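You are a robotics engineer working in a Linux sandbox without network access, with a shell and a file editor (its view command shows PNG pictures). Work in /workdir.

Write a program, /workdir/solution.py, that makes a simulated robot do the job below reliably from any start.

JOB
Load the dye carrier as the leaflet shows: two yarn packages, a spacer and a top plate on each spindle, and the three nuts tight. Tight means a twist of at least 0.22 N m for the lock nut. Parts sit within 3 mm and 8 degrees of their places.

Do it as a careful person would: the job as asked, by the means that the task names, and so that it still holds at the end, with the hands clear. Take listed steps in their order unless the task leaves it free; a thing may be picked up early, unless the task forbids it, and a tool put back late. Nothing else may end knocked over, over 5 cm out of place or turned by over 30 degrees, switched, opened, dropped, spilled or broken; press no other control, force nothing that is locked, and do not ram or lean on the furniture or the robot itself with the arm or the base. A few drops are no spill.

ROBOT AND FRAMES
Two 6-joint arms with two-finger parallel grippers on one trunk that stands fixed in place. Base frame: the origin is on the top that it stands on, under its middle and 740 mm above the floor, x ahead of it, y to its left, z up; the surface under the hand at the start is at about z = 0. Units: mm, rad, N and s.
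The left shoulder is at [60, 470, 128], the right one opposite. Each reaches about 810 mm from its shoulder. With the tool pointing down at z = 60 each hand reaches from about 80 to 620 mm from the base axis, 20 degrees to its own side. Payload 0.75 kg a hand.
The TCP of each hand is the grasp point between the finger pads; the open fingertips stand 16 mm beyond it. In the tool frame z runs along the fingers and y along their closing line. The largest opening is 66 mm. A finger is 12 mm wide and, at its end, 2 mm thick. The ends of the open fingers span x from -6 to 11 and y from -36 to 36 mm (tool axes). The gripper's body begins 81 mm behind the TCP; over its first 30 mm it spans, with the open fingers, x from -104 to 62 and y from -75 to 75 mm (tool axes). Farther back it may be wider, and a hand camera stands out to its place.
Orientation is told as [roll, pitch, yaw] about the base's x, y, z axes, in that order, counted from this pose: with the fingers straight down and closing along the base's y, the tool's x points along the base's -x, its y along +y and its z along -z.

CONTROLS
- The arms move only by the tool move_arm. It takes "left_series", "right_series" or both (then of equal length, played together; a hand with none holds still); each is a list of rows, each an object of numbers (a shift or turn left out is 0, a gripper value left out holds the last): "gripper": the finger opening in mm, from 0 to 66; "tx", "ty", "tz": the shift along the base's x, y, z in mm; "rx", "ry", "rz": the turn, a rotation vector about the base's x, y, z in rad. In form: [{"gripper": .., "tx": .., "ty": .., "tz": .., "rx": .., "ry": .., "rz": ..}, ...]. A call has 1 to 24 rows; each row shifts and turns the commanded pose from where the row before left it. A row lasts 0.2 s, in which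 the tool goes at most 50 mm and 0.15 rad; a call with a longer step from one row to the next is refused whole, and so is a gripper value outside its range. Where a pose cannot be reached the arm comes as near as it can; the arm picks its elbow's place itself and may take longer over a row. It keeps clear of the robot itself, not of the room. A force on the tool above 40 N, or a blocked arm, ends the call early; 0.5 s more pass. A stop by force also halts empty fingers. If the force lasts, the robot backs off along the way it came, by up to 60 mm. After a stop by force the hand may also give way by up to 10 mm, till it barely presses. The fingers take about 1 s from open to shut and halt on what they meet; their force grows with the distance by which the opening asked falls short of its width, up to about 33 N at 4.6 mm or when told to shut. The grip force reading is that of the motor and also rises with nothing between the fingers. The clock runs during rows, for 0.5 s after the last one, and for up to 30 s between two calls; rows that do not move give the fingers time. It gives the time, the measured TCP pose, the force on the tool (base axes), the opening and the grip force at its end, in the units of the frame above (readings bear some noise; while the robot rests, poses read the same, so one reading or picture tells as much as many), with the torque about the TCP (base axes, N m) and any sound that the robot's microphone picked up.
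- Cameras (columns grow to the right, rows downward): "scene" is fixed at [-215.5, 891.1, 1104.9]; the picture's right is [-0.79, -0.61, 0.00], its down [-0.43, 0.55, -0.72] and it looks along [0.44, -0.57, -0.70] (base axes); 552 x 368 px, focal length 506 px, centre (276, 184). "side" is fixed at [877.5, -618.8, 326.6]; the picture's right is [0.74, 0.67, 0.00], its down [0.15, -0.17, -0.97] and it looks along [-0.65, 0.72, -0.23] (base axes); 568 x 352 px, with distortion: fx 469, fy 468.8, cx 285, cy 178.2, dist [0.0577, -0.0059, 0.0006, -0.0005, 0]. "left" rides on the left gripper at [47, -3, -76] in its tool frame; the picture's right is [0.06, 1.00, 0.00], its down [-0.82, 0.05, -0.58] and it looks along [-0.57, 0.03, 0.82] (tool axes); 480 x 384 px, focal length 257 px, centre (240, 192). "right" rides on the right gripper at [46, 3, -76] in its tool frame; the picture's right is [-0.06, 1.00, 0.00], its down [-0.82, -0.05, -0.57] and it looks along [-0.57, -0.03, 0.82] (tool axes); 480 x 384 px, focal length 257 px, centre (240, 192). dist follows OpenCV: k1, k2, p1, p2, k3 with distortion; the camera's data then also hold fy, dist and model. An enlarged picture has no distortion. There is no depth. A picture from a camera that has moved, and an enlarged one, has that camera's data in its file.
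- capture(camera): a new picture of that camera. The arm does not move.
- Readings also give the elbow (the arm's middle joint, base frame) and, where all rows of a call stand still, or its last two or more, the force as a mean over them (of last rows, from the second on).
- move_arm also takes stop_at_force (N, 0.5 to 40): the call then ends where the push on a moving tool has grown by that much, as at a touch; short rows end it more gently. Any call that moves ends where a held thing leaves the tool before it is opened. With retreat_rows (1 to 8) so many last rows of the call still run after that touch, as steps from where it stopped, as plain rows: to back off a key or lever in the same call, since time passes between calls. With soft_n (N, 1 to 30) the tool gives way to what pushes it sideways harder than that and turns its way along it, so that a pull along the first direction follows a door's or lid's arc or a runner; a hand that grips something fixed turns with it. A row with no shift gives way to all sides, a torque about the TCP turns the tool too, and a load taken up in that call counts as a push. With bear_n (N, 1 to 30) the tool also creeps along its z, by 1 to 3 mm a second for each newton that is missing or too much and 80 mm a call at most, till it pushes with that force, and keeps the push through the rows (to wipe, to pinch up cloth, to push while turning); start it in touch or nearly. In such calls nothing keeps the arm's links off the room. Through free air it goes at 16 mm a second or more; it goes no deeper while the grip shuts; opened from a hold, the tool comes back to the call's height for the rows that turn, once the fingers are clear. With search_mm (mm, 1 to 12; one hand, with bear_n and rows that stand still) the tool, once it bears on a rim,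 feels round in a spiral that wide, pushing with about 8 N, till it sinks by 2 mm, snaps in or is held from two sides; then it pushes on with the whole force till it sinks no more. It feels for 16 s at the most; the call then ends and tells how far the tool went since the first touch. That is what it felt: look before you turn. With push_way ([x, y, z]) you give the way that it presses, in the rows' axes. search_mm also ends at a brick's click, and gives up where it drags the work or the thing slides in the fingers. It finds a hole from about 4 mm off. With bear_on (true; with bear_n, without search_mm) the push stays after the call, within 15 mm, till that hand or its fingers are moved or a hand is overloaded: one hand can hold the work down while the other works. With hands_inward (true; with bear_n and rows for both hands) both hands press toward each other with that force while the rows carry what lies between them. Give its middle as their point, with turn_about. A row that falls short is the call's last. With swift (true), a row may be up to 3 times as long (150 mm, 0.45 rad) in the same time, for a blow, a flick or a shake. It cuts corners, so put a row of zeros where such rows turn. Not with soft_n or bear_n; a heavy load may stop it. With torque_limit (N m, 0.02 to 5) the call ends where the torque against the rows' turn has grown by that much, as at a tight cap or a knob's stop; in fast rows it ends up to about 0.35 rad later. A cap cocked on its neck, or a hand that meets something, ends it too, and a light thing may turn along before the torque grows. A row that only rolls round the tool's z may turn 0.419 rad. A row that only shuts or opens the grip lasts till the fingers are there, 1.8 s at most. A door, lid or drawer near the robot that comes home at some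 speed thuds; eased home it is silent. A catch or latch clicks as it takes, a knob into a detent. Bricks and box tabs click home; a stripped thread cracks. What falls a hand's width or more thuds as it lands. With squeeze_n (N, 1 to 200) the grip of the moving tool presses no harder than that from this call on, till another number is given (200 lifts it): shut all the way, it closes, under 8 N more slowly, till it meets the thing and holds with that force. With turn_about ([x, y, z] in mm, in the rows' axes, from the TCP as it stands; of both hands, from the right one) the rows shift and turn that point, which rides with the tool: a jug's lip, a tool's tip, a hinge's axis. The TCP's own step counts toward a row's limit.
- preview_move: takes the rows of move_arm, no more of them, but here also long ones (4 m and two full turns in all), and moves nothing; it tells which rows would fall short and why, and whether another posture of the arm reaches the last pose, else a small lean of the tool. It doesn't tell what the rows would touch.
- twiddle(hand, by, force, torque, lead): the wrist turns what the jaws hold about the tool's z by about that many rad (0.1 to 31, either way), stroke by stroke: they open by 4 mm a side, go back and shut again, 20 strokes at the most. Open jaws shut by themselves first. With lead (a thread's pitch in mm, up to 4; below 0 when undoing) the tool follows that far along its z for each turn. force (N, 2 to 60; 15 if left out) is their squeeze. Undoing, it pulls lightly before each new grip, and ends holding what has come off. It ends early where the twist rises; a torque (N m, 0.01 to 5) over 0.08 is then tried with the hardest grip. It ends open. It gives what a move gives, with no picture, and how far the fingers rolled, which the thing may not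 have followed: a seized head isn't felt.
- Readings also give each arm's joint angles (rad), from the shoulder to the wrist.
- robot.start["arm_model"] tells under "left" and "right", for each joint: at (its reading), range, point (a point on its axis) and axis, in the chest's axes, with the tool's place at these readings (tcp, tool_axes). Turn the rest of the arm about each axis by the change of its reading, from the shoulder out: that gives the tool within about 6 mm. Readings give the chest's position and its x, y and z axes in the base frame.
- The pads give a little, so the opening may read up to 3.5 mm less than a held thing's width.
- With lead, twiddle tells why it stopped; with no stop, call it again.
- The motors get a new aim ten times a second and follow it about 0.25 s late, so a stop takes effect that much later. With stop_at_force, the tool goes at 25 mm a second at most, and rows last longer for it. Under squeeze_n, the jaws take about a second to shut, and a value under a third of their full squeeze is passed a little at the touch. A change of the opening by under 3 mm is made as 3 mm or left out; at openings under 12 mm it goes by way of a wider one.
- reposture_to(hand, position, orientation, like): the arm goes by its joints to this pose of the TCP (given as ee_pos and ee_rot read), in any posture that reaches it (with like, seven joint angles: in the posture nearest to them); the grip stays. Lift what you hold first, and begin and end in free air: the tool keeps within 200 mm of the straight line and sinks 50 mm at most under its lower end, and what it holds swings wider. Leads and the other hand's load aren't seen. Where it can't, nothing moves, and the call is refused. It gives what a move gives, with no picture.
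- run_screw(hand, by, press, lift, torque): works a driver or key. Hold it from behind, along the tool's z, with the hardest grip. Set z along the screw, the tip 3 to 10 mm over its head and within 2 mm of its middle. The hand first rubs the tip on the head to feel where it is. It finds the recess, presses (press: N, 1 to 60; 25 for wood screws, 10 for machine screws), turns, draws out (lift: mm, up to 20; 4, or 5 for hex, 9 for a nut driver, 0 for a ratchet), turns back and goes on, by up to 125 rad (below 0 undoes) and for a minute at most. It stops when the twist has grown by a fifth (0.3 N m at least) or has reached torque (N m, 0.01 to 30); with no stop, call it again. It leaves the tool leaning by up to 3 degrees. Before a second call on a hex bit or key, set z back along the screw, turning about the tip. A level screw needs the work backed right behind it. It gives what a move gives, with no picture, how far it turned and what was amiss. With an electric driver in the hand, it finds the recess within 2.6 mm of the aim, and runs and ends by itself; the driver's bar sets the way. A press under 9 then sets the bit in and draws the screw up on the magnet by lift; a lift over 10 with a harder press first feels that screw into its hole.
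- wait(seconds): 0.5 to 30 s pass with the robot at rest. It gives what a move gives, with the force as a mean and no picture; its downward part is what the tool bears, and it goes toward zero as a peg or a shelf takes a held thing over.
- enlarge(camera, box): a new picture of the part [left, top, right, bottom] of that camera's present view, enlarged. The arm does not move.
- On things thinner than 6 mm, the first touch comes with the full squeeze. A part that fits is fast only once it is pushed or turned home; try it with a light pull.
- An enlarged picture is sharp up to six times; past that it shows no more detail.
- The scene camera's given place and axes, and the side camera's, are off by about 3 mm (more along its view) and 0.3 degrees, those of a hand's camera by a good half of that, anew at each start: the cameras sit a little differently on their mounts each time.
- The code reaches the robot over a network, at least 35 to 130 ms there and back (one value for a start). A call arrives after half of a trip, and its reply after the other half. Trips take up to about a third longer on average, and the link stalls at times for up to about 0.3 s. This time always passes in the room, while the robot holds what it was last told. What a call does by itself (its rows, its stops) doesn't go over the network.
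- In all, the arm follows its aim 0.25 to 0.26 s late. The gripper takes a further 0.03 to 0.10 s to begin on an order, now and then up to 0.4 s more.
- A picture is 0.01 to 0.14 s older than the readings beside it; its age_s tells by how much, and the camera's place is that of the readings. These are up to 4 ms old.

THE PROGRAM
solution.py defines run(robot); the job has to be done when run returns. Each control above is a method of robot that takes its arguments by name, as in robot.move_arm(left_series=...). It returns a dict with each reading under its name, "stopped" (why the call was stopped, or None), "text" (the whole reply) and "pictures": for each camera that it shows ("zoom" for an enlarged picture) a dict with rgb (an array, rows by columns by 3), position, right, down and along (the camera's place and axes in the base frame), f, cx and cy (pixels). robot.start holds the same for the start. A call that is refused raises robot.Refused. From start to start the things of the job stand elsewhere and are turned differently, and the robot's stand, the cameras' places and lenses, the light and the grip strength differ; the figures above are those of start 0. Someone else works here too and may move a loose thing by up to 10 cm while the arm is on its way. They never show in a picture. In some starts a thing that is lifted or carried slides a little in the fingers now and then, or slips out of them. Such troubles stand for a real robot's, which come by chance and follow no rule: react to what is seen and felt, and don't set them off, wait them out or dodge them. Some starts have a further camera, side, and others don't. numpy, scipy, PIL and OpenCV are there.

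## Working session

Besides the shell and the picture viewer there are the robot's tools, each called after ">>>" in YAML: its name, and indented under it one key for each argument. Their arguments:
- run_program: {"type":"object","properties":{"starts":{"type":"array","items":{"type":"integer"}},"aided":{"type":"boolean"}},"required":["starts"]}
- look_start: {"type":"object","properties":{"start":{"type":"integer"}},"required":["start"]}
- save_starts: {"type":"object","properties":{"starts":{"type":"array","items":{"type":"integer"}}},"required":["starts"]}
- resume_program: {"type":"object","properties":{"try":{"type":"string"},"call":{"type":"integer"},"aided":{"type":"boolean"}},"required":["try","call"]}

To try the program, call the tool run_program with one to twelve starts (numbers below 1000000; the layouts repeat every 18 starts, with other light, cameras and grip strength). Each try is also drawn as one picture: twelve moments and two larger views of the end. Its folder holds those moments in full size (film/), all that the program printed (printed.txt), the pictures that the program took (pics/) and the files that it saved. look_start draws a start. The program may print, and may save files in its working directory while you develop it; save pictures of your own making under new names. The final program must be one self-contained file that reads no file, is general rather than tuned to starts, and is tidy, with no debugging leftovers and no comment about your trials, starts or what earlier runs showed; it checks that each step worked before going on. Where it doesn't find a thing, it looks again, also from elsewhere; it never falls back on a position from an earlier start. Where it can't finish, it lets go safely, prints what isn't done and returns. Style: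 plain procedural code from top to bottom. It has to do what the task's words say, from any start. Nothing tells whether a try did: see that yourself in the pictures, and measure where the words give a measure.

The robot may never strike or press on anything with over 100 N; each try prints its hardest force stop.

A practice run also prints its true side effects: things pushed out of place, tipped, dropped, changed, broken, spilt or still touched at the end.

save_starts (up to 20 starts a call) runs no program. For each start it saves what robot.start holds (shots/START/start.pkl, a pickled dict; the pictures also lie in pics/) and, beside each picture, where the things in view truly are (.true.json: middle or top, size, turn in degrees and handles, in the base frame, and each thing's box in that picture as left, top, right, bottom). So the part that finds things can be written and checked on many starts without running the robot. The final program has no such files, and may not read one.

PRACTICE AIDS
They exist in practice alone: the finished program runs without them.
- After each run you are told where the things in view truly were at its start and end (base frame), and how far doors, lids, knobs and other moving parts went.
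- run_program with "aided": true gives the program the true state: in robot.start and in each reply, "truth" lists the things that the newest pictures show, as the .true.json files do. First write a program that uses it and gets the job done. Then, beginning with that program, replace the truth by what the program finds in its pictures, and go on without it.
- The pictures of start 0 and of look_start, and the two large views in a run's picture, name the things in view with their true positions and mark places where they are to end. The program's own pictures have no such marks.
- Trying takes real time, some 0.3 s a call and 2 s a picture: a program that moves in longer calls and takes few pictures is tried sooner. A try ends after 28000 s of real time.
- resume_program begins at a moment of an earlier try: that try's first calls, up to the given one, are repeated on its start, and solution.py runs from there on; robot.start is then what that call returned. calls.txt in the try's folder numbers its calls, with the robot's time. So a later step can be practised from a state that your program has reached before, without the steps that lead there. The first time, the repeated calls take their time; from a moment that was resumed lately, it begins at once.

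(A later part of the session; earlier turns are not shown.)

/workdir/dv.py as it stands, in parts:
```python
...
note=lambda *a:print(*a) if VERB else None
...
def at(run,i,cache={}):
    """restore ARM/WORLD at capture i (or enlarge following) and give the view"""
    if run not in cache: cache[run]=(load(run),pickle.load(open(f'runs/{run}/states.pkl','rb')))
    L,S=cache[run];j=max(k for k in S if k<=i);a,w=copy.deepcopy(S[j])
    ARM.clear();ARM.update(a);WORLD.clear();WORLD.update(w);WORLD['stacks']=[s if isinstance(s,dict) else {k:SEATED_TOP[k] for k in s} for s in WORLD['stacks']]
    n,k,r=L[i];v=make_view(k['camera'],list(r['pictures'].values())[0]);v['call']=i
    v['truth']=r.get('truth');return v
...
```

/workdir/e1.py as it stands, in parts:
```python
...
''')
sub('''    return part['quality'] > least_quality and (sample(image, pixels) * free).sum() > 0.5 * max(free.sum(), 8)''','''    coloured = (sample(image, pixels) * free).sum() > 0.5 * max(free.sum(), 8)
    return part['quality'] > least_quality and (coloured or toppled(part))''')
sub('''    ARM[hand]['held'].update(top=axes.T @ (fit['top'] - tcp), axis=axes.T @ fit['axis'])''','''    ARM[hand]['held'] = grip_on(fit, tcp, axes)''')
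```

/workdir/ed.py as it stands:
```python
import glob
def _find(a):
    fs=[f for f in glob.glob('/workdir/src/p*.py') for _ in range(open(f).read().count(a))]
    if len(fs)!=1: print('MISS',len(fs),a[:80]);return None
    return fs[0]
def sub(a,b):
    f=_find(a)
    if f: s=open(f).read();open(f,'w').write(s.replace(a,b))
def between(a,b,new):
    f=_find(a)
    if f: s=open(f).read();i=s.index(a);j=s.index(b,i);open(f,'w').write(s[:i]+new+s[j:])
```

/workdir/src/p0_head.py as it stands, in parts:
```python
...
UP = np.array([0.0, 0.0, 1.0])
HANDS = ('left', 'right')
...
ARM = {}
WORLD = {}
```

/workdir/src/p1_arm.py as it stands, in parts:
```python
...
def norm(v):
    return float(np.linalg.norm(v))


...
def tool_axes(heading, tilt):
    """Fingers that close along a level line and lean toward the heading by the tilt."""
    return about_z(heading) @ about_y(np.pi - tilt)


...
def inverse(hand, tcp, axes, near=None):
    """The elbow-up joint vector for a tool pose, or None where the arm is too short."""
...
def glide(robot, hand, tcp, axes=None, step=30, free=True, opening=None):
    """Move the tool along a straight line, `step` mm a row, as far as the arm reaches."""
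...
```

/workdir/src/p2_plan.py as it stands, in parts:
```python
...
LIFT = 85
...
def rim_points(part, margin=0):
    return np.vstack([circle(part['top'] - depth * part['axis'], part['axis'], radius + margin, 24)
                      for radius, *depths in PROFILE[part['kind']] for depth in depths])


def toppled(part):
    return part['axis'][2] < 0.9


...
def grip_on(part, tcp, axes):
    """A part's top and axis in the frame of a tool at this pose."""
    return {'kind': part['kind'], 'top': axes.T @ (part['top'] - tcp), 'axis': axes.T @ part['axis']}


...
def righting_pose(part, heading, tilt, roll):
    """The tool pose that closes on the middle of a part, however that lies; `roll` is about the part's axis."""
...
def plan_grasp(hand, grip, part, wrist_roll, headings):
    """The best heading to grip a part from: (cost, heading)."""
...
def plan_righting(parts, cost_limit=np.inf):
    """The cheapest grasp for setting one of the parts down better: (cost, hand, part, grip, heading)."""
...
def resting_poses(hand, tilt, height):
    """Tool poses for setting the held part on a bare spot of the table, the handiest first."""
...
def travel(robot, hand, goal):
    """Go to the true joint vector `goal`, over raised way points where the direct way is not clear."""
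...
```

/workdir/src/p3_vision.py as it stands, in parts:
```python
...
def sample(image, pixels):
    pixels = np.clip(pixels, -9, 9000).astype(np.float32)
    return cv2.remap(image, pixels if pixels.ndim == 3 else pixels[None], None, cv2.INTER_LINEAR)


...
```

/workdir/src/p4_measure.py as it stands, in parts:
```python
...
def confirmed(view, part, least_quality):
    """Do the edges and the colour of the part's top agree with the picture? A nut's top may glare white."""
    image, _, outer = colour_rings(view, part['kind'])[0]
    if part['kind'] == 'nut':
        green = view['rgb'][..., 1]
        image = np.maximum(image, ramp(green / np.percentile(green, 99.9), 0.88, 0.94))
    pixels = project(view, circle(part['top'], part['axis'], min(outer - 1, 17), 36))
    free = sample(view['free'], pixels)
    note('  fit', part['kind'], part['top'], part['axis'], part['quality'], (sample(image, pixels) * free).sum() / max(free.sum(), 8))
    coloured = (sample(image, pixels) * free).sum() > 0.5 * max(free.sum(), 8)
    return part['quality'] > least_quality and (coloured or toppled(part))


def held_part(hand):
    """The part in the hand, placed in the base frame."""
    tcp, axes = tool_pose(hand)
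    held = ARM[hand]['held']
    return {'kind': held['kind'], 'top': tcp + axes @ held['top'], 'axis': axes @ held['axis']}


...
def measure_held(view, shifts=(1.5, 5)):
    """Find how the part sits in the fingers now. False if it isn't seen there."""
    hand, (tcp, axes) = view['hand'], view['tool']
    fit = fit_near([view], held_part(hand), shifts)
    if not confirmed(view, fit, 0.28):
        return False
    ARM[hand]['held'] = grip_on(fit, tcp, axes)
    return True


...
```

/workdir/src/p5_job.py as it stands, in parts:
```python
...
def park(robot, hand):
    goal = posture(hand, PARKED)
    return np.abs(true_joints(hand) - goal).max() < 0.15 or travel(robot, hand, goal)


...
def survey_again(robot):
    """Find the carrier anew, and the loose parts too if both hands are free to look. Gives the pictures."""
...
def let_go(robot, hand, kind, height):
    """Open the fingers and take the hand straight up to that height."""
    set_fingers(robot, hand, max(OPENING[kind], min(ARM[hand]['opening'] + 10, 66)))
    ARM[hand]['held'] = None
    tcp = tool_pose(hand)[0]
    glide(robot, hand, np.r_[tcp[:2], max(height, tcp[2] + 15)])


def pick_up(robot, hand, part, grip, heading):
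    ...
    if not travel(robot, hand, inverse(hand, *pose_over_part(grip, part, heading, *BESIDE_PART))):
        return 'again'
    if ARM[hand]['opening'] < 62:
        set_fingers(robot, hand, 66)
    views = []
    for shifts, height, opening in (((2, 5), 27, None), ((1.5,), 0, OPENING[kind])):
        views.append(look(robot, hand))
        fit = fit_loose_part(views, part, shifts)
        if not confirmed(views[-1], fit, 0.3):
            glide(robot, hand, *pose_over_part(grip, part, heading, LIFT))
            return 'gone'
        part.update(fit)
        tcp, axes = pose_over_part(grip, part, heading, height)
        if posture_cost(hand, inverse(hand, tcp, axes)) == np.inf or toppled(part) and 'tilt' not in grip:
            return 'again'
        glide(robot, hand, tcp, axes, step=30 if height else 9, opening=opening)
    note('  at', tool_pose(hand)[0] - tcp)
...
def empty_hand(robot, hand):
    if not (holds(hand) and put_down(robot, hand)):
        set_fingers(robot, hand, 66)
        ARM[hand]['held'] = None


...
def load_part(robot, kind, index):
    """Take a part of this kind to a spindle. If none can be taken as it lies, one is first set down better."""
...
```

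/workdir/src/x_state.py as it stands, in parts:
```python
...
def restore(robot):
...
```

View /workdir/v/r30.png

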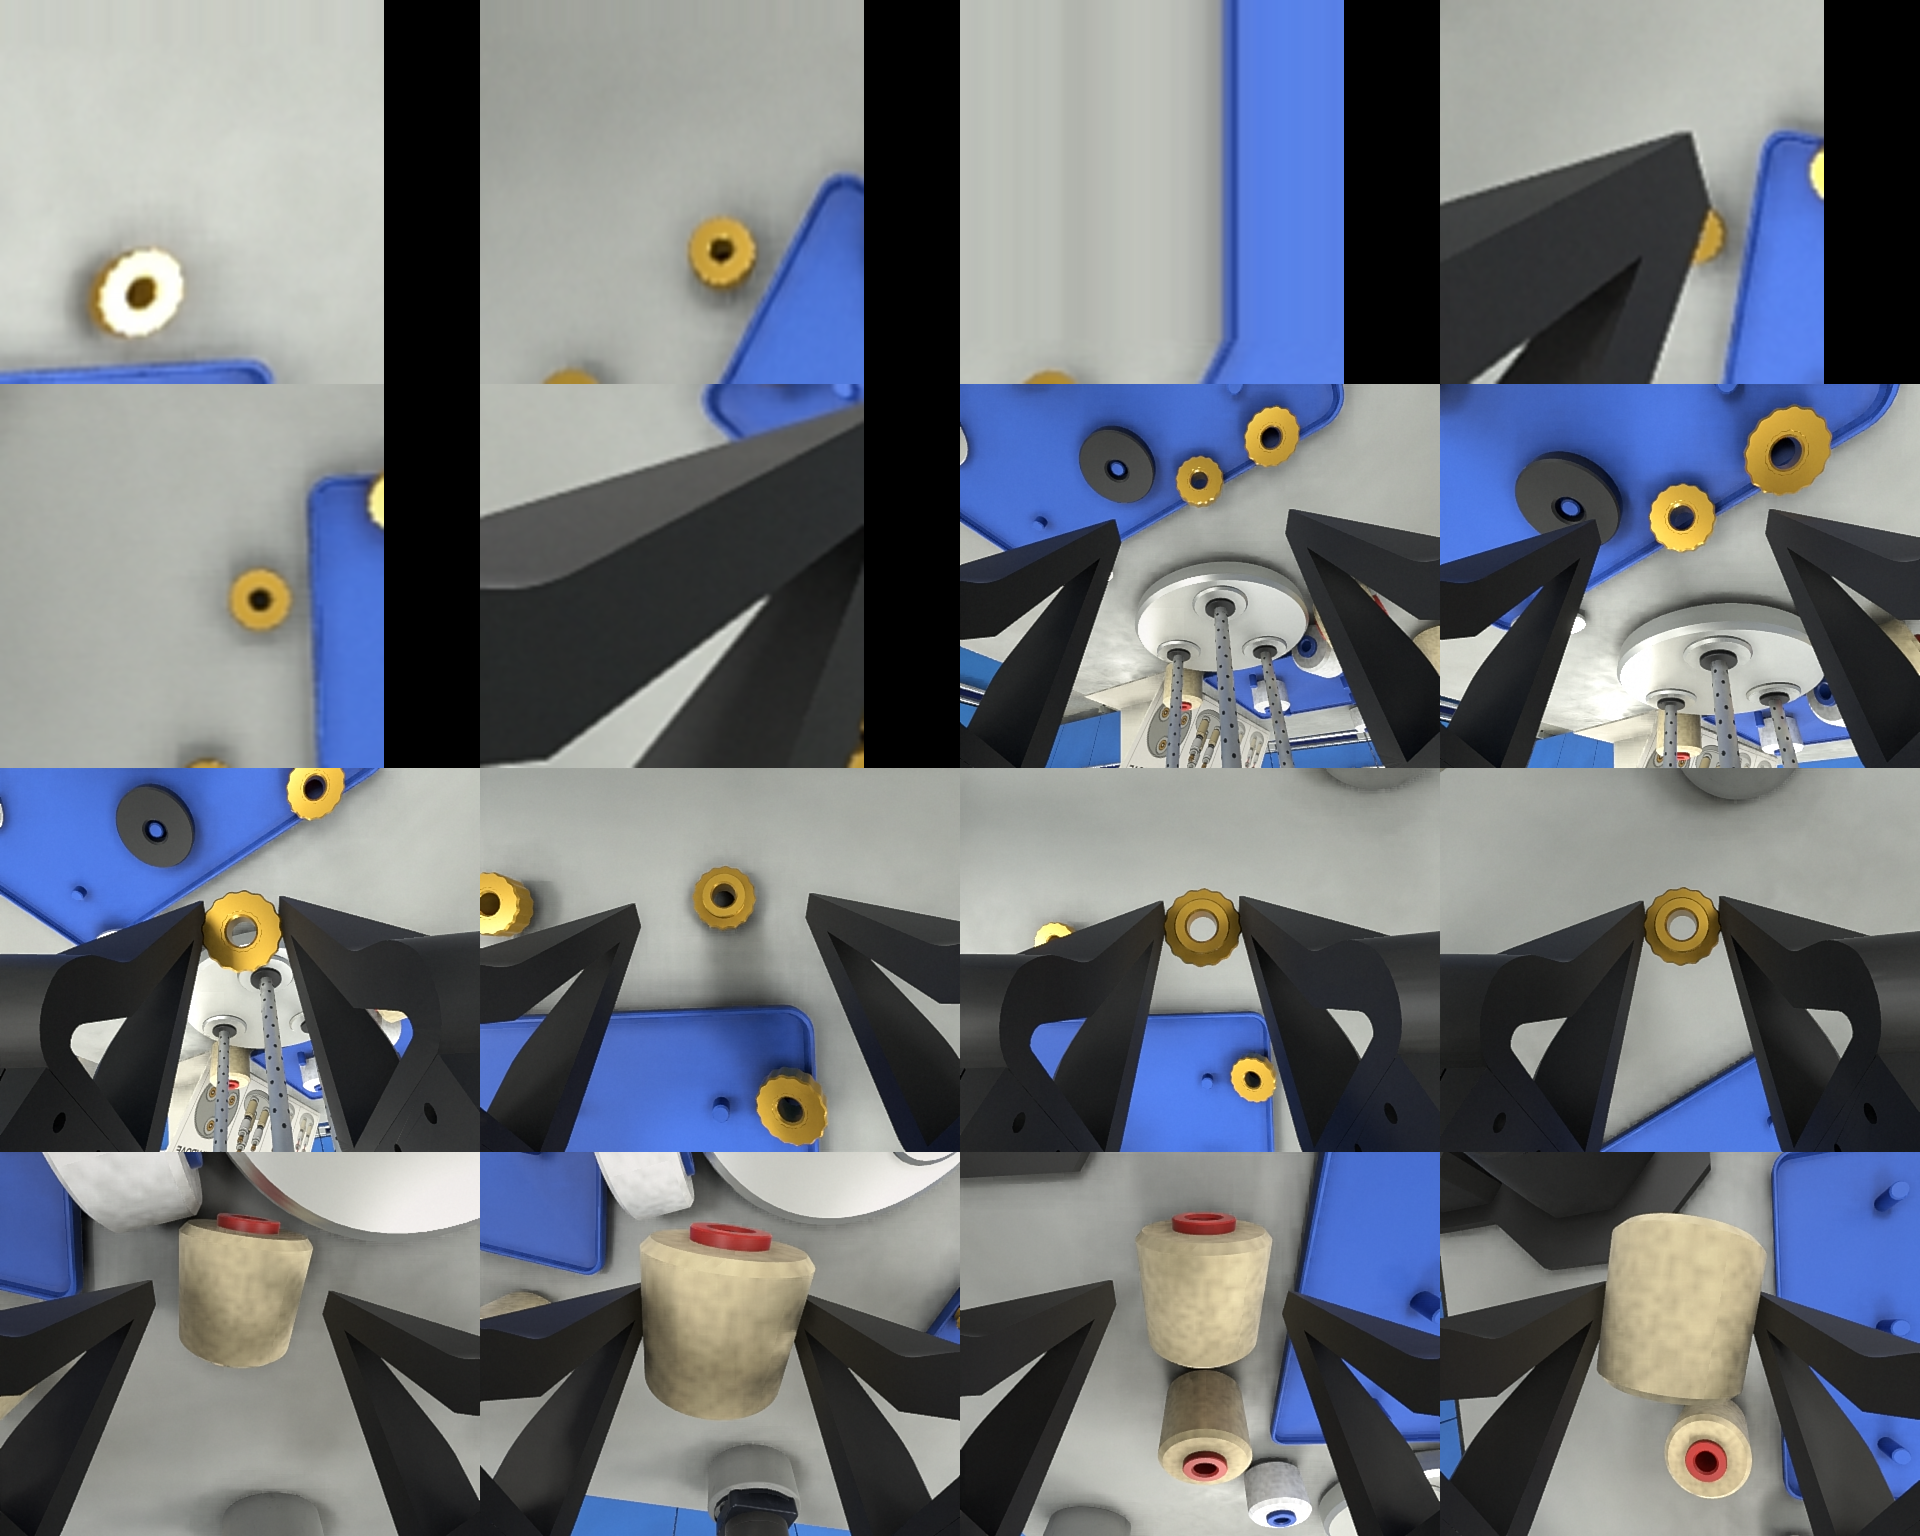

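```bash
cd /workdir; export PYTHONPATH=$PYTHONPATH:/workdir OMP_NUM_THREADS=1 OPENBLAS_NUM_THREADS=1
cat > e3.py <<'E'
from ed import *
sub('''    coloured = (sample(image, pixels) * free).sum() > 0.5 * max(free.sum(), 8)
    return part['quality'] > least_quality and (coloured or toppled(part))
''','''    return part['quality'] > least_quality and (sample(image, pixels) * free).sum() > 0.5 * max(free.sum(), 8)


def recognised(view, fit, expected, least_quality):
    """Is the fit the expected part? The top of a toppled one may face away, so its edges alone have to do."""
    return confirmed(view, fit, least_quality) or toppled(expected) and fit['quality'] > 0.22
''')
sub("    if not confirmed(view, fit, 0.28):","    if not recognised(view, fit, held_part(hand), 0.28):")
sub("        if not confirmed(views[-1], fit, 0.3):","        if not recognised(views[-1], fit, part, 0.3):")
E
python3 e3.py
cat > src/x_right.py <<'E'


all_grasps=righting_grasps
COUNT=[0]
def righting_grasps(part):
    g=all_grasps(part)
    if part['kind']=='cotton' and COUNT[0]==0:
        facing=np.arctan2(part['axis'][1],part['axis'][0])
        return [x for x in g if abs(np.cos(x[0]-facing))<.1]
    return g
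real_pick=pick_up
def pick_up(robot,hand,part,grip,heading):
    o=real_pick(robot,hand,part,grip,heading)
    if 'tilt' in grip: COUNT[0]+=1
    return o
def run(robot):
    restore(robot)
    WORLD['clutter']=[c for c in WORLD['clutter'] if c[2]==15]; WORLD['bare']=WORLD['bare'][WORLD['bare'][:,0]<412]
    WORLD['surveys']=0
    part=[p for p in WORLD['loose'] if p['kind']=='nut' and norm(p['axis'][:2])<.1][0]
    t=np.radians(-38); grip=dict(grip_on(part,*righting_pose(part,0,t,0)),tilt=t,roll=0); part['shunned']=[]
    c,heading=plan_grasp('right',grip,part,0,np.radians(np.arange(0,360,15))); note('LAY',c,heading)
    if c<np.inf and park(robot,'left') and real_pick(robot,'right',part,grip,heading)=='done':
        t=np.radians(49);up=tool_axes(0,t)[2];h=1.5-(rim_points(ARM['right']['held'])@up).min()
        real=clearance; globals()['clearance']=lambda *a:real(*a)+4
        tcp,axes=resting_poses('right',t,h)[0]; globals()['clearance']=real
        travel(robot,'right',inverse('right',tcp+LIFT*UP,axes)); glide(robot,'right',tcp,axes,step=12,free=False); note('laid',held_part('right')); let_go(robot,'right','nut',110)
    survey_again(robot)
    for n in range(3):
        parts=[p for p in WORLD['loose'] if toppled(p) and p['kind']=='nut']
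        c,hand,part,grip,heading=plan_righting(parts)
        note('RIGHT',len(parts),c,hand,part,grip,heading)
        if not hand: break
        park(robot,HANDS[hand=='left'])
        outcome=real_pick(robot,hand,part,grip,heading); note(' pick',outcome)
        if outcome=='done': empty_hand(robot,hand)
        if outcome!='again': survey_again(robot)
    for index in range(3): print('cotton',index,load_part(robot,'cotton',index))
    for hand in HANDS: park(robot,hand)
E
./build.sh x_state.py x_right.py
python3 - <<'E'
from dv import *
at('029_start118',291);print([(p['kind'],p['top'],p['axis']) for p in WORLD['loose'] if p['kind']=='nut'])
E
```

```text
[('nut', array([ 266.91, -245.29,   18.72]), array([0.09, 0.16, 0.98])), ('nut', array([ 286. , -213. ,   20.5]), array([0., 0., 1.])), ('nut', array([ 231. , -132. ,   20.5]), array([0., 0., 1.])), ('nut', array([ 288. , -127. ,   20.5]), array([0., 0., 1.]))]
```

```bash
cd /workdir; ls; cat build.sh; cat src/x_right.py; wc -l src/*.py
```

```text
a1.py
a2.py
a3.py
a4.py
a5.py
a6.py
build.sh
d_survey.py
devlib.py
dump.py
dv.py
e1.py
e2.py
e3.py
ed.py
final.py
final_solution.py
geo.py
kin.py
m1.py
mkresume.py
mot0.py
mot1.py
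o1.txt
o2.txt
pics
pp.py
rd.py
reach.py
replay.py
runs
shots
slips.py
solution.py
solution_12of12.py
src
src_v1
src_v2
src_v3
src_v4
src_v5
src_v6
src_v7
start0
summ.py
t_227.py
t_86.py
t_b.py
t_b2.py
t_c7.py
t_cal.py
t_cal2.py
t_cal3.py
t_cal4.py
t_cal5.py
t_cal6.py
t_car.py
t_end.py
t_first.py
t_gf.py
t_hand.py
t_ly0.py
t_ly1.py
t_ly2.py
t_ly3.py
t_ly4.py
t_ly5.py
t_ly6.py
t_ly7.py
t_ly8.py
t_ly9.py
t_nut.py
t_plan.py
t_plan2.py
t_rim.py
t_rim2.py
t_tilt.py
t_tr.py
t_tr2.py
t_turn.py
t_turn2.py
t_zone.py
t_zone2.py
t_zone3.py
tw.py
v
vis0.py
#!/bin/bash
# dev build: all parts + logging (+ extra files)
cd /workdir/src; cat p*.py "$@" x_log.py > ../solution.py; cd ..; python3 -c "import solution"


all_grasps=righting_grasps
COUNT=[0]
def righting_grasps(part):
    g=all_grasps(part)
    if part['kind']=='cotton' and COUNT[0]==0:
        facing=np.arctan2(part['axis'][1],part['axis'][0])
        return [x for x in g if abs(np.cos(x[0]-facing))<.1]
    return g
real_pick=pick_up
def pick_up(robot,hand,part,grip,heading):
    o=real_pick(robot,hand,part,grip,heading)
    if 'tilt' in grip: COUNT[0]+=1
    return o
def run(robot):
    restore(robot)
    WORLD['clutter']=[c for c in WORLD['clutter'] if c[2]==15]; WORLD['bare']=WORLD['bare'][WORLD['bare'][:,0]<412]
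    WORLD['surveys']=0
    part=[p for p in WORLD['loose'] if p['kind']=='nut' and norm(p['axis'][:2])<.1][0]
    t=np.radians(-38); grip=dict(grip_on(part,*righting_pose(part,0,t,0)),tilt=t,roll=0); part['shunned']=[]
    c,heading=plan_grasp('right',grip,part,0,np.radians(np.arange(0,360,15))); note('LAY',c,heading)
    if c<np.inf and park(robot,'left') and real_pick(robot,'right',part,grip,heading)=='done':
        t=np.radians(49);up=tool_axes(0,t)[2];h=1.5-(rim_points(ARM['right']['held'])@up).min()
        real=clearance; globals()['clearance']=lambda *a:real(*a)+4
        tcp,axes=resting_poses('right',t,h)[0]; globals()['clearance']=real
        travel(robot,'right',inverse('right',tcp+LIFT*UP,axes)); glide(robot,'right',tcp,axes,step=12,free=False); note('laid',held_part('right')); let_go(robot,'right','nut',110)
    survey_again(robot)
    for n in range(3):
        parts=[p for p in WORLD['loose'] if toppled(p) and p['kind']=='nut']
        c,hand,part,grip,heading=plan_righting(parts)
        note('RIGHT',len(parts),c,hand,part,grip,heading)
        if not hand: break
        park(robot,HANDS[hand=='left'])
        outcome=real_pick(robot,hand,part,grip,heading); note(' pick',outcome)
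        if outcome=='done': empty_hand(robot,hand)
        if outcome!='again': survey_again(robot)
    for index in range(3): print('cotton',index,load_part(robot,'cotton',index))
    for hand in HANDS: park(robot,hand)
    30 src/p0_head.py
   304 src/p1_arm.py
   345 src/p2_plan.py
   444 src/p3_vision.py
   194 src/p4_measure.py
   252 src/p5_job.py
   234 src/p6_nuts.py
    40 src/p7_run.py
    58 src/x_aided.py
    39 src/x_drop.py
    29 src/x_log.py
    42 src/x_one.py
    22 src/x_probe.py
    39 src/x_right.py
    10 src/x_state.py
    17 src/x_survey.py
     7 src/x_tight.py
    34 src/x_tight2.py
    35 src/x_zone.py
  2175 total
```

>>> resume_program:
  try: "029_start118"
  call: 291
  aided: true

```text
start 118: the program ran to its end; ended at 1314 s after 499 calls; force stops 0; side effects: none; picture: runs/031_start118/film.png
truly, at the start (base frame, mm): dye carrier middle [325.0, 45.0, 90.0], turned -90.0 degrees; cotton package middle [320.0, 293.0, 35.0], turned -152.0 degrees; spacer middle [335.0, -130.0, 10.0], turned -90.0 degrees; polyester package middle [275.0, 383.0, 27.0], turned -90.0 degrees; top plate middle [417.0, -130.0, 12.0], turned -90.0 degrees; cotton package middle [184.0, 351.0, 32.0], turned -57.0 degrees; spacer middle [335.0, -210.0, 10.0], turned -90.0 degrees; polyester package middle [428.0, 303.0, 27.0], turned 95.0 degrees; top plate middle [417.0, -210.0, 12.0], turned -90.0 degrees; cotton package middle [395.0, 217.0, 35.0], turned -90.0 degrees; spacer middle [335.0, -290.0, 10.0], turned -90.0 degrees; polyester package middle [247.0, 195.0, 28.0], turned 169.0 degrees; top plate middle [417.0, -290.0, 12.0], turned -90.0 degrees; lock nut middle [264.0, -243.0, 13.0], turned 52.0 degrees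; lock nut middle [194.0, -212.0, 10.0], turned 118.0 degrees; lock nut middle [130.0, -337.0, 8.0], turned 173.0 degrees
truly, at the end (base frame, mm): dye carrier middle [325.0, 45.0, 90.0], turned -90.0 degrees; cotton package middle [383.0, 45.0, 62.0], turned -99.0 degrees; spacer middle [334.0, -130.0, 10.0], turned -90.0 degrees; polyester package middle [300.0, 328.0, 27.0], turned -55.0 degrees; top plate middle [405.0, -98.0, 16.0], turned -81.0 degrees; cotton package middle [295.0, 95.0, 62.0], turned 140.0 degrees; spacer middle [334.0, -210.0, 10.0], turned -90.0 degrees; polyester package middle [425.0, 250.0, 27.0], turned 104.0 degrees; top plate middle [407.0, -194.0, 17.0], turned -90.0 degrees; cotton package middle [296.0, -5.0, 62.0], turned -172.0 degrees; spacer middle [334.0, -290.0, 10.0], turned -90.0 degrees; polyester package middle [254.0, 160.0, 27.0], turned 155.0 degrees; top plate middle [391.0, -137.0, 16.0], turned 180.0 degrees; lock nut middle [162.0, -221.0, 8.0], turned 64.0 degrees; lock nut middle [287.0, -127.0, 13.0], turned 98.0 degrees; lock nut middle [231.0, -132.0, 13.0], turned 97.0 degrees
restored ('029_start118', 291)
cotton 0 True
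cotton 1 True
cotton 2 True
cpu 491
```

```bash
cd /workdir; cat runs/031_start118/notes.txt | cut -c1-260 | head -220
```

```text
  1 448 LAY 11.85 0.79
  5 454    flat 0.51 0.61 [0.24 0.31 0.92]
  5 454    neck 0.00
  5 454   fit nut [ 287.21 -216.82   15.19] [0.24 0.31 0.92] 0.61 1.00
  8 457    flat 0.53 0.51 [0.25 0.3  0.92]
  8 457    neck 0.01
  8 457   fit nut [ 288.23 -215.72   20.08] [0. 0. 1.] 0.53 1.00
  9 460   at [ 1.43  0.21 -0.93]
 10 460   width 28.90
 13 464   fit nut [ 286.74 -214.75  106.74] [0.01 0.   1.  ] 0.63 1.00
 13 464 refused right [ 0.86  0.48  1.44 -0.02  1.89  0.06] [ 1.    0.23  1.89  0.29  1.78 -2.76]
 16 475 STOP right stopped in row 10 (right hand): the held thing left the tool; the commanded pose is now the measured one []
 17 476 laid {'kind': 'nut', 'top': array([ 150.45, -230.69,   15.53]), 'axis': array([0.86, 0.51, 0.06])}
 57 519 again [333.   40.8   0. ] -0.02 0.45
 57 519    flat 0.56 0.57 [-0.02  0.01  1.  ]
 57 519   seen cotton 5 [340.   257.41  65.7 ] [-0.01  0.    1.  ] 0.56
 57 519    flat 0.56 0.56 [-0.01 -0.02  1.  ]
 57 519   seen polyester 5 [313.24 324.73  49.92] [-0. -0.  1.] 0.56
 57 519    flat 0.70 0.70 [0.01 0.   1.  ]
 57 519   seen spacer 4 [ 335.22 -294.76   16.28] [ 0. -0.  1.] 0.70
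 57 519    flat 0.64 0.64 [-0.    0.02  1.  ]
 57 519    neck 0.11
 57 519   seen nut 4 [ 235.59 -134.42   21.22] [ 0. -0.  1.] 0.64
 57 519    flat 0.65 0.66 [0.02 0.06 1.  ]
 57 519    neck 0.13
 57 519   seen nut 4 [ 292.2  -130.96   21.37] [0. 0. 1.] 0.65
 57 519    flat 0.57 0.58 [-0.02  0.01  1.  ]
 57 519   seen polyester 4 [436.03 244.08  49.96] [-0.  0.  1.] 0.57
 57 519    flat 0.49 0.58 [-0.1   0.18  0.98]
 57 519   seen plate 3 [ 409.42 -198.44   24.17] [-0.1   0.18  0.98] 0.58
 57 519    flat 0.46 0.50 [ 0.   -0.17  0.99]
 57 519   seen plate 3 [ 410.72 -104.84   22.62] [ 0.   -0.17  0.99] 0.50
 57 519    flat 0.60 0.61 [-0.07  0.12  0.99]
 57 519    neck 0.34
 57 519   seen nut 3 [ 167.6  -219.2     2.54] [ 0.  0. -1.] 0.60
 57 519    flat 0.42 0.42 [-0.01  0.01  1.  ]
 57 519   seen plate 2 [ 335.79 -294.78   20.26] [-0.  0.  1.] 0.42
 57 519    flat 0.49 0.54 [-0.16 -0.02  0.99]
 57 519   seen plate 2 [ 394.8  -142.31   23.4 ] [-0.16 -0.02  0.99] 0.54
 57 519    flat 0.38 0.38 [ 0.04 -0.03  1.  ]
 57 519   seen plate 1 [ 339.38 -134.18   20.28] [ 0. -0.  1.] 0.38
 57 519    flat 0.40 0.41 [-0.02 -0.11  0.99]
 57 519   seen plate 1 [ 337.42 -214.5    20.7 ] [-0. -0.  1.] 0.40
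 57 519    flat 0.70 0.70 [0.01 0.01 1.  ]
 57 519   seen spacer 1 [ 339.07 -134.69   15.62] [0. 0. 1.] 0.70
 57 519    flat 0.70 0.70 [-0.   -0.02  1.  ]
 57 519   seen spacer 1 [ 337.13 -214.83   16.07] [-0. -0.  1.] 0.70
 57 519    flat 0.34 0.56 [-0.01 -0.48  0.88]
 57 519   seen polyester 1 [263.52 147.11  46.94] [-0.01 -0.48  0.88] 0.56
 57 519   toppled? cotton 0.42 [186.13 316.18  28.43] [ 0.91  0.41 -0.  ]
 57 519   toppled? cotton 0.32 [449.19 160.34  27.1 ] [-0.31  0.95 -0.01]
 57 519   toppled? cotton 0.18 [487.68 135.48  23.32] [0.96 0.21 0.17]
 57 519   toppled? cotton 0.17 [ 209.05 -232.92   19.73] [ 1.   -0.   -0.02]
 57 519   toppled? cotton 0.31 [556.79 329.46  33.15] [ 0.1   0.99 -0.05]
 57 519   toppled? cotton 0.27 [553.   384.39  29.58] [-0.32  0.95 -0.09]
 57 519 RIGHT 1 117.13 right {'kind': 'nut', 'top': array([ 167.6 , -219.2 ,    2.54]), 'axis': array([ 0.,  0., -1.]), 'quality': np.float64(0.5967773862317517), 'in_sight': np.float32(1.0)} {'kind': 'nut', 'top': array([-5.76,  0.  , 19.22]), 'axis': array([
 61 555   fit nut [ 167.96 -218.43    1.06] [-0.04 -0.04 -1.  ] 0.64 0.99
 64 558   fit nut [ 168.26 -218.2     1.24] [-0.02 -0.03 -1.  ] 0.64 1.00
 65 560   at [-0.91 -0.51 -0.32]
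 66 561   width 28.50
 69 564   fit nut [ 170.33 -217.81   85.4 ] [-0.01 -0.01 -1.  ] 0.70 1.00
 69 564  pick done
 69 564  rest (array([ 152. , -228. ,   23.1]), array([[ 0.61,  0.5 , -0.61],
       [ 0.35, -0.87, -0.35],
       [-0.71,  0.  , -0.71]]))
 69 564 refused right [1.16 0.24 1.81 0.   1.7  0.09] [ 1.    0.19  1.91  0.27  1.74 -2.75]
 72 593  rests {'kind': 'nut', 'top': array([ 138.07, -239.  ,   14.32]), 'axis': array([-0.85, -0.49, -0.19])} [2.  1.6 4.8]
112 635 again [333.02  40.69   0.  ] -0.02 0.44
112 635    flat 0.56 0.56 [-0.01 -0.01  1.  ]
112 635   seen polyester 6 [313.33 324.69  49.63] [-0. -0.  1.] 0.56
112 635    flat 0.56 0.56 [-0.01  0.01  1.  ]
112 635   seen cotton 5 [339.95 257.4   65.18] [-0.  0.  1.] 0.56
112 635    flat 0.64 0.64 [ 0.04 -0.03  1.  ]
112 635    neck 0.12
112 635   seen nut 4 [ 235.43 -134.28   20.57] [-0. -0.  1.] 0.64
112 635    flat 0.69 0.69 [0.01 0.01 1.  ]
112 635   seen spacer 4 [ 335.11 -294.72   16.51] [0. 0. 1.] 0.69
112 635    flat 0.52 0.57 [-0.16 -0.01  0.99]
112 635   seen plate 4 [ 394.68 -142.1    23.51] [-0.16 -0.01  0.99] 0.57
112 635    flat 0.63 0.63 [0.02 0.02 1.  ]
112 635    neck 0.12
112 635   seen nut 4 [ 292.14 -130.64   20.87] [-0.  0.  1.] 0.63
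112 635    flat 0.58 0.58 [-0.02  0.01  1.  ]
112 635   seen polyester 4 [436.27 244.04  49.2 ] [-0.  0.  1.] 0.58
112 635    flat 0.47 0.53 [-0.   -0.18  0.98]
112 635   seen plate 3 [ 410.42 -105.1    23.16] [-0.   -0.18  0.98] 0.53
112 635    flat 0.60 0.60 [0.08 0.03 1.  ]
112 635    neck 0.05
112 635   seen nut 3 [ 165.09 -221.49   15.96] [0. 0. 1.] 0.60
112 635    flat 0.40 0.40 [ 0.02 -0.01  1.  ]
112 635   seen plate 2 [ 335.32 -294.65   20.92] [-0. -0.  1.] 0.40
112 635    flat 0.39 0.40 [ 0.05 -0.1   0.99]
112 635   seen plate 2 [ 336.83 -214.46   20.87] [ 0. -0.  1.] 0.39
112 635    flat 0.50 0.61 [-0.1   0.19  0.98]
112 635   seen plate 2 [ 409.13 -198.17   24.02] [-0.1   0.19  0.98] 0.61
112 635    flat 0.36 0.37 [ 0.07 -0.14  0.99]
112 635   seen plate 1 [ 339.   -133.96   19.96] [ 0. -0.  1.] 0.36
112 635    flat 0.67 0.67 [0.03 0.   1.  ]
112 635   seen spacer 1 [ 339.15 -134.58   15.55] [0. 0. 1.] 0.67
112 635    flat 0.69 0.69 [ 0.02 -0.01  1.  ]
112 635   seen spacer 1 [ 336.98 -214.67   16.  ] [ 0. -0.  1.] 0.69
112 635    flat 0.31 0.56 [-0.02 -0.48  0.88]
112 635   seen polyester 1 [263.49 147.02  46.73] [-0.02 -0.48  0.88] 0.56
112 635   toppled? cotton 0.33 [466.42 103.13  26.75] [ 0.31 -0.95 -0.01]
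112 635   toppled? cotton 0.41 [186.39 316.2   28.46] [0.91 0.41 0.  ]
112 635   toppled? cotton 0.32 [449.81 160.12  26.5 ] [-0.31  0.95 -0.02]
112 635   toppled? cotton 0.24 [ 211.41 -220.71   23.94] [ 1.   -0.   -0.01]
112 635   toppled? cotton 0.27 [171.4  275.65  21.41] [ 0.37 -0.9  -0.22]
112 635   toppled? cotton 0.24 [551.06 271.7   32.44] [-0.31 -0.95 -0.07]
112 635   toppled? cotton 0.25 [550.4  382.58  28.98] [-0.32  0.94 -0.09]
112 635 RIGHT 0 inf None None None None
112 635 LOAD cotton 0 13.51 left [339.95 257.4   65.18] 30.00 4.97 False
115 668    flat 0.56 0.56 [-0.    0.01  1.  ]
115 668   fit cotton [340.07 258.28  66.42] [-0.  0.  1.] 0.56 1.00
118 671    flat 0.55 0.55 [-0.  0.  1.]
118 671   fit cotton [340.16 258.33  66.09] [-0.  0.  1.] 0.55 1.00
119 673   at [ 0.08  1.2  -0.77]
120 675   width 52.50
123 678   fit cotton [340.4  257.69 153.19] [-0.01 -0.    1.  ] 0.57 1.00
123 678  pick done
123 678  release 9.45 -1.09 126
126 681   fit cotton [363.76  93.19 271.79] [0. 0. 1.] 0.55 1.00
126 681   carrier [0.46 0.41 0.  ] 0.08 0.33
127 684   creep [-3.89 -0.1  -0.34  4.    0.88 -1.58] [-1.19 -0.75  0.02]
129 686   fit cotton [390.28  39.4  248.09] [ 0. -0.  1.] 0.54 1.00
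129 686   tip [-0.09 -0.04  0.01] 0.57 0.99
129 686   miss [-1.14 -0.63  8.09] 0.11
130 688   creep [-2.04  2.38 -7.2   1.48  6.05 -4.49] [-0.49 -0.82  0.96]
132 689   fit cotton [391.04  39.16 248.55] [ 0. -0.  1.] 0.54 1.00
132 689   tip [-0.03 -0.18 -0.72] 0.61 1.00
132 689   miss [-0.59 -0.73  8.56] 0.27
133 691   entry [-0.4  -1.41  2.1 ] [ 3.6 -3.9  2.1]
135 692   fit cotton [390.84  38.92 229.75] [0. 0. 1.] 0.57 1.00
135 692   entry [-0.73 -1.35  1.75]
136 696   low [0.79 0.81 0.66] [0.7 0.6 2.4] 52.50
140 700   carrier [0.1 0.1 0. ] -0.23 0.43
140 700   fit cotton [391.08  39.82  91.55] [-0.04  0.02  1.  ] 0.42 1.00
140 700 LOAD cotton 1 100.27 left [186.39 316.2   28.46] 0.00 -1.15 True
144 709   fit cotton [186.01 315.32  27.53] [ 0.91  0.41 -0.01] 0.52 0.34
147 712   fit cotton [185.87 315.65  27.79] [ 0.91  0.41 -0.  ] 0.47 0.00
148 714   at [ 0.58  0.77 -0.17]
149 716   width 59.50
150 718 STOP left stopped in row 6 (left hand): the held thing left the tool; the commanded pose is now the measured one []
153 721  pick gone
191 760 again [333.05  40.55   0.  ] -0.02 0.43
191 760    flat 0.53 0.53 [-0.01  0.02  1.  ]
191 760    neck 0.14
191 760   seen nut 6 [ 292.2  -130.44   20.06] [0. 0. 1.] 0.53
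191 760    flat 0.57 0.57 [-0.01 -0.01  1.  ]
191 760   seen polyester 6 [313.4  324.59  49.39] [-0. -0.  1.] 0.57
191 760    flat 0.47 0.56 [-0.1   0.18  0.98]
191 760   seen plate 5 [ 409.49 -198.37   23.8 ] [-0.1   0.18  0.98] 0.56
191 760    flat 0.59 0.59 [0.02 0.   1.  ]
191 760    neck 0.11
191 760   seen nut 5 [ 235.64 -134.07   20.  ] [ 0. -0.  1.] 0.59
191 760    flat 0.57 0.57 [-0.02  0.    1.  ]
191 760   seen polyester 5 [436.18 243.84  49.36] [-0.  0.  1.] 0.57
191 760    flat 0.61 0.61 [0.08 0.06 1.  ]
191 760    neck 0.10
191 760   seen nut 4 [ 164.97 -221.3    15.42] [ 0. -0.  1.] 0.61
191 760    flat 0.70 0.70 [0.02 0.01 1.  ]
191 760   seen spacer 3 [ 335.23 -294.82   15.95] [0. 0. 1.] 0.70
191 760    flat 0.42 0.48 [ 0.01 -0.18  0.98]
191 760   seen plate 3 [ 410.63 -105.16   22.59] [ 0.01 -0.18  0.98] 0.48
191 760    flat 0.49 0.53 [-0.15 -0.04  0.99]
191 760   seen plate 3 [ 394.84 -142.44   23.18] [-0.15 -0.04  0.99] 0.53
191 760    flat 0.64 0.65 [0.03 0.02 1.  ]
191 760   seen spacer 2 [ 339.11 -134.67   15.32] [0. 0. 1.] 0.64
191 760    flat 0.36 0.58 [-0.01 -0.48  0.88]
191 760   seen polyester 2 [263.68 146.81  47.02] [-0.01 -0.48  0.88] 0.58
191 760    flat 0.42 0.42 [ 0.02 -0.06  1.  ]
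191 760   seen plate 1 [ 337.26 -214.65   20.78] [ 0. -0.  1.] 0.42
191 760    flat 0.34 0.34 [ 0.01 -0.02  1.  ]
191 760   seen plate 1 [ 339.1  -134.69   20.86] [0. 0. 1.] 0.34
191 760    flat 0.40 0.40 [0.02 0.04 1.  ]
191 760   seen plate 1 [ 335.68 -295.1    20.44] [-0.  0.  1.] 0.40
191 760   toppled? cotton 0.43 [137.5  300.07  28.66] [-0.91 -0.41  0.01]
191 760   toppled? cotton 0.22 [431.31 129.62  16.58] [-0.95 -0.2  -0.26]
191 760   toppled? cotton 0.21 [ 206.47 -217.81   15.5 ] [1.   0.   0.01]
191 760   toppled? cotton 0.33 [448.7  160.4   27.28] [-0.31  0.95  0.01]
191 760   toppled? cotton 0.23 [174.38 283.38  22.3 ] [ 0.29 -0.94 -0.15]
191 760   toppled? cotton 0.29 [551.31 275.13  35.61] [-0.11 -0.99 -0.1 ]
191 760   toppled? cotton 0.27 [548.28 385.41  32.73] [-0.3   0.95 -0.12]
191 760   toppled? cotton 0.07 [ 283.65 -505.61   27.89] [ 0.8   0.13 -0.59]
191 760   toppled? cotton 0.22 [ 228.13 -419.95   27.47] [-0.99 -0.01  0.17]
191 760 LOAD cotton 1 9.61 left [137.5  300.07  28.66] 45.00 -2.72 True
195 797   fit cotton [136.69 299.59  27.2 ] [-0.91 -0.41 -0.  ] 0.47 0.00
198 800   fit cotton [136.79 300.02  27.58] [-0.91 -0.41  0.  ] 0.45 0.13
199 802   at [ 0.13 -0.23 -0.12]
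200 804   width 52.00
203 807   fit cotton [138.17 301.32 112.83] [-0.91 -0.41 -0.  ] 0.47 0.42
203 807  pick done
203 807  rest (array([152.  , 236.  ,  34.96]), array([[-0.71,  0.  , -0.71],
       [ 0.  ,  1.  ,  0.  ],
       [ 0.71,  0.  , -0.71]]))
203 807 refused left [-0.37 -0.16  2.36 -0.56  1.62  2.57] [-0.77  0.06  2.08 -0.55  1.67 -0.58]
206 819  rests {'kind': 'cotton', 'top': array([147.03, 235.5 ,   1.02]), 'axis': array([-0., -0., -1.])} [ 0.7 -1.2  1.7]
246 860 again [333.16  40.85   0.  ] -0.02 0.45
246 860    flat 0.57 0.56 [-0.02  0.01  1.  ]
246 860   seen polyester 5 [313.4  324.74  49.5 ] [-0.  0.  1.] 0.57
246 860    flat 0.40 0.41 [-0.   -0.06  1.  ]
246 860   seen plate 4 [ 335.56 -294.47   20.24] [ 0. -0.  1.] 0.40
246 860    flat 0.51 0.57 [-0.16 -0.02  0.99]
246 860   seen plate 4 [ 394.74 -142.01   23.34] [-0.16 -0.02  0.99] 0.57
246 860    flat 0.62 0.62 [-0.    0.01  1.  ]
246 860    neck 0.13
246 860   seen nut 4 [ 235.42 -134.07   20.42] [ 0. -0.  1.] 0.62
246 860    flat 0.58 0.59 [-0.02  0.01  1.  ]
246 860   seen polyester 4 [436.27 244.05  49.52] [-0.  0.  1.] 0.58
246 860    flat 0.69 0.68 [ 0.01 -0.01  1.  ]
246 860   seen spacer 3 [ 335.04 -294.56   15.94] [ 0. -0.  1.] 0.69
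246 860    flat 0.60 0.59 [0.02 0.02 1.  ]
246 860    neck 0.07
246 860   seen nut 3 [ 164.89 -221.42   15.97] [0. 0. 1.] 0.60
246 860    flat 0.66 0.66 [0.   0.04 1.  ]
246 860    neck 0.13
246 860   seen nut 3 [ 292.03 -130.41   20.38] [-0.  0.  1.] 0.66
246 860    flat 0.53 0.53 [-0.  0.  1.]
246 860   seen cotton 3 [146.13 235.84  59.99] [-0.  0.  1.] 0.53
246 860    flat 0.42 0.47 [ 0.01 -0.16  0.99]
```

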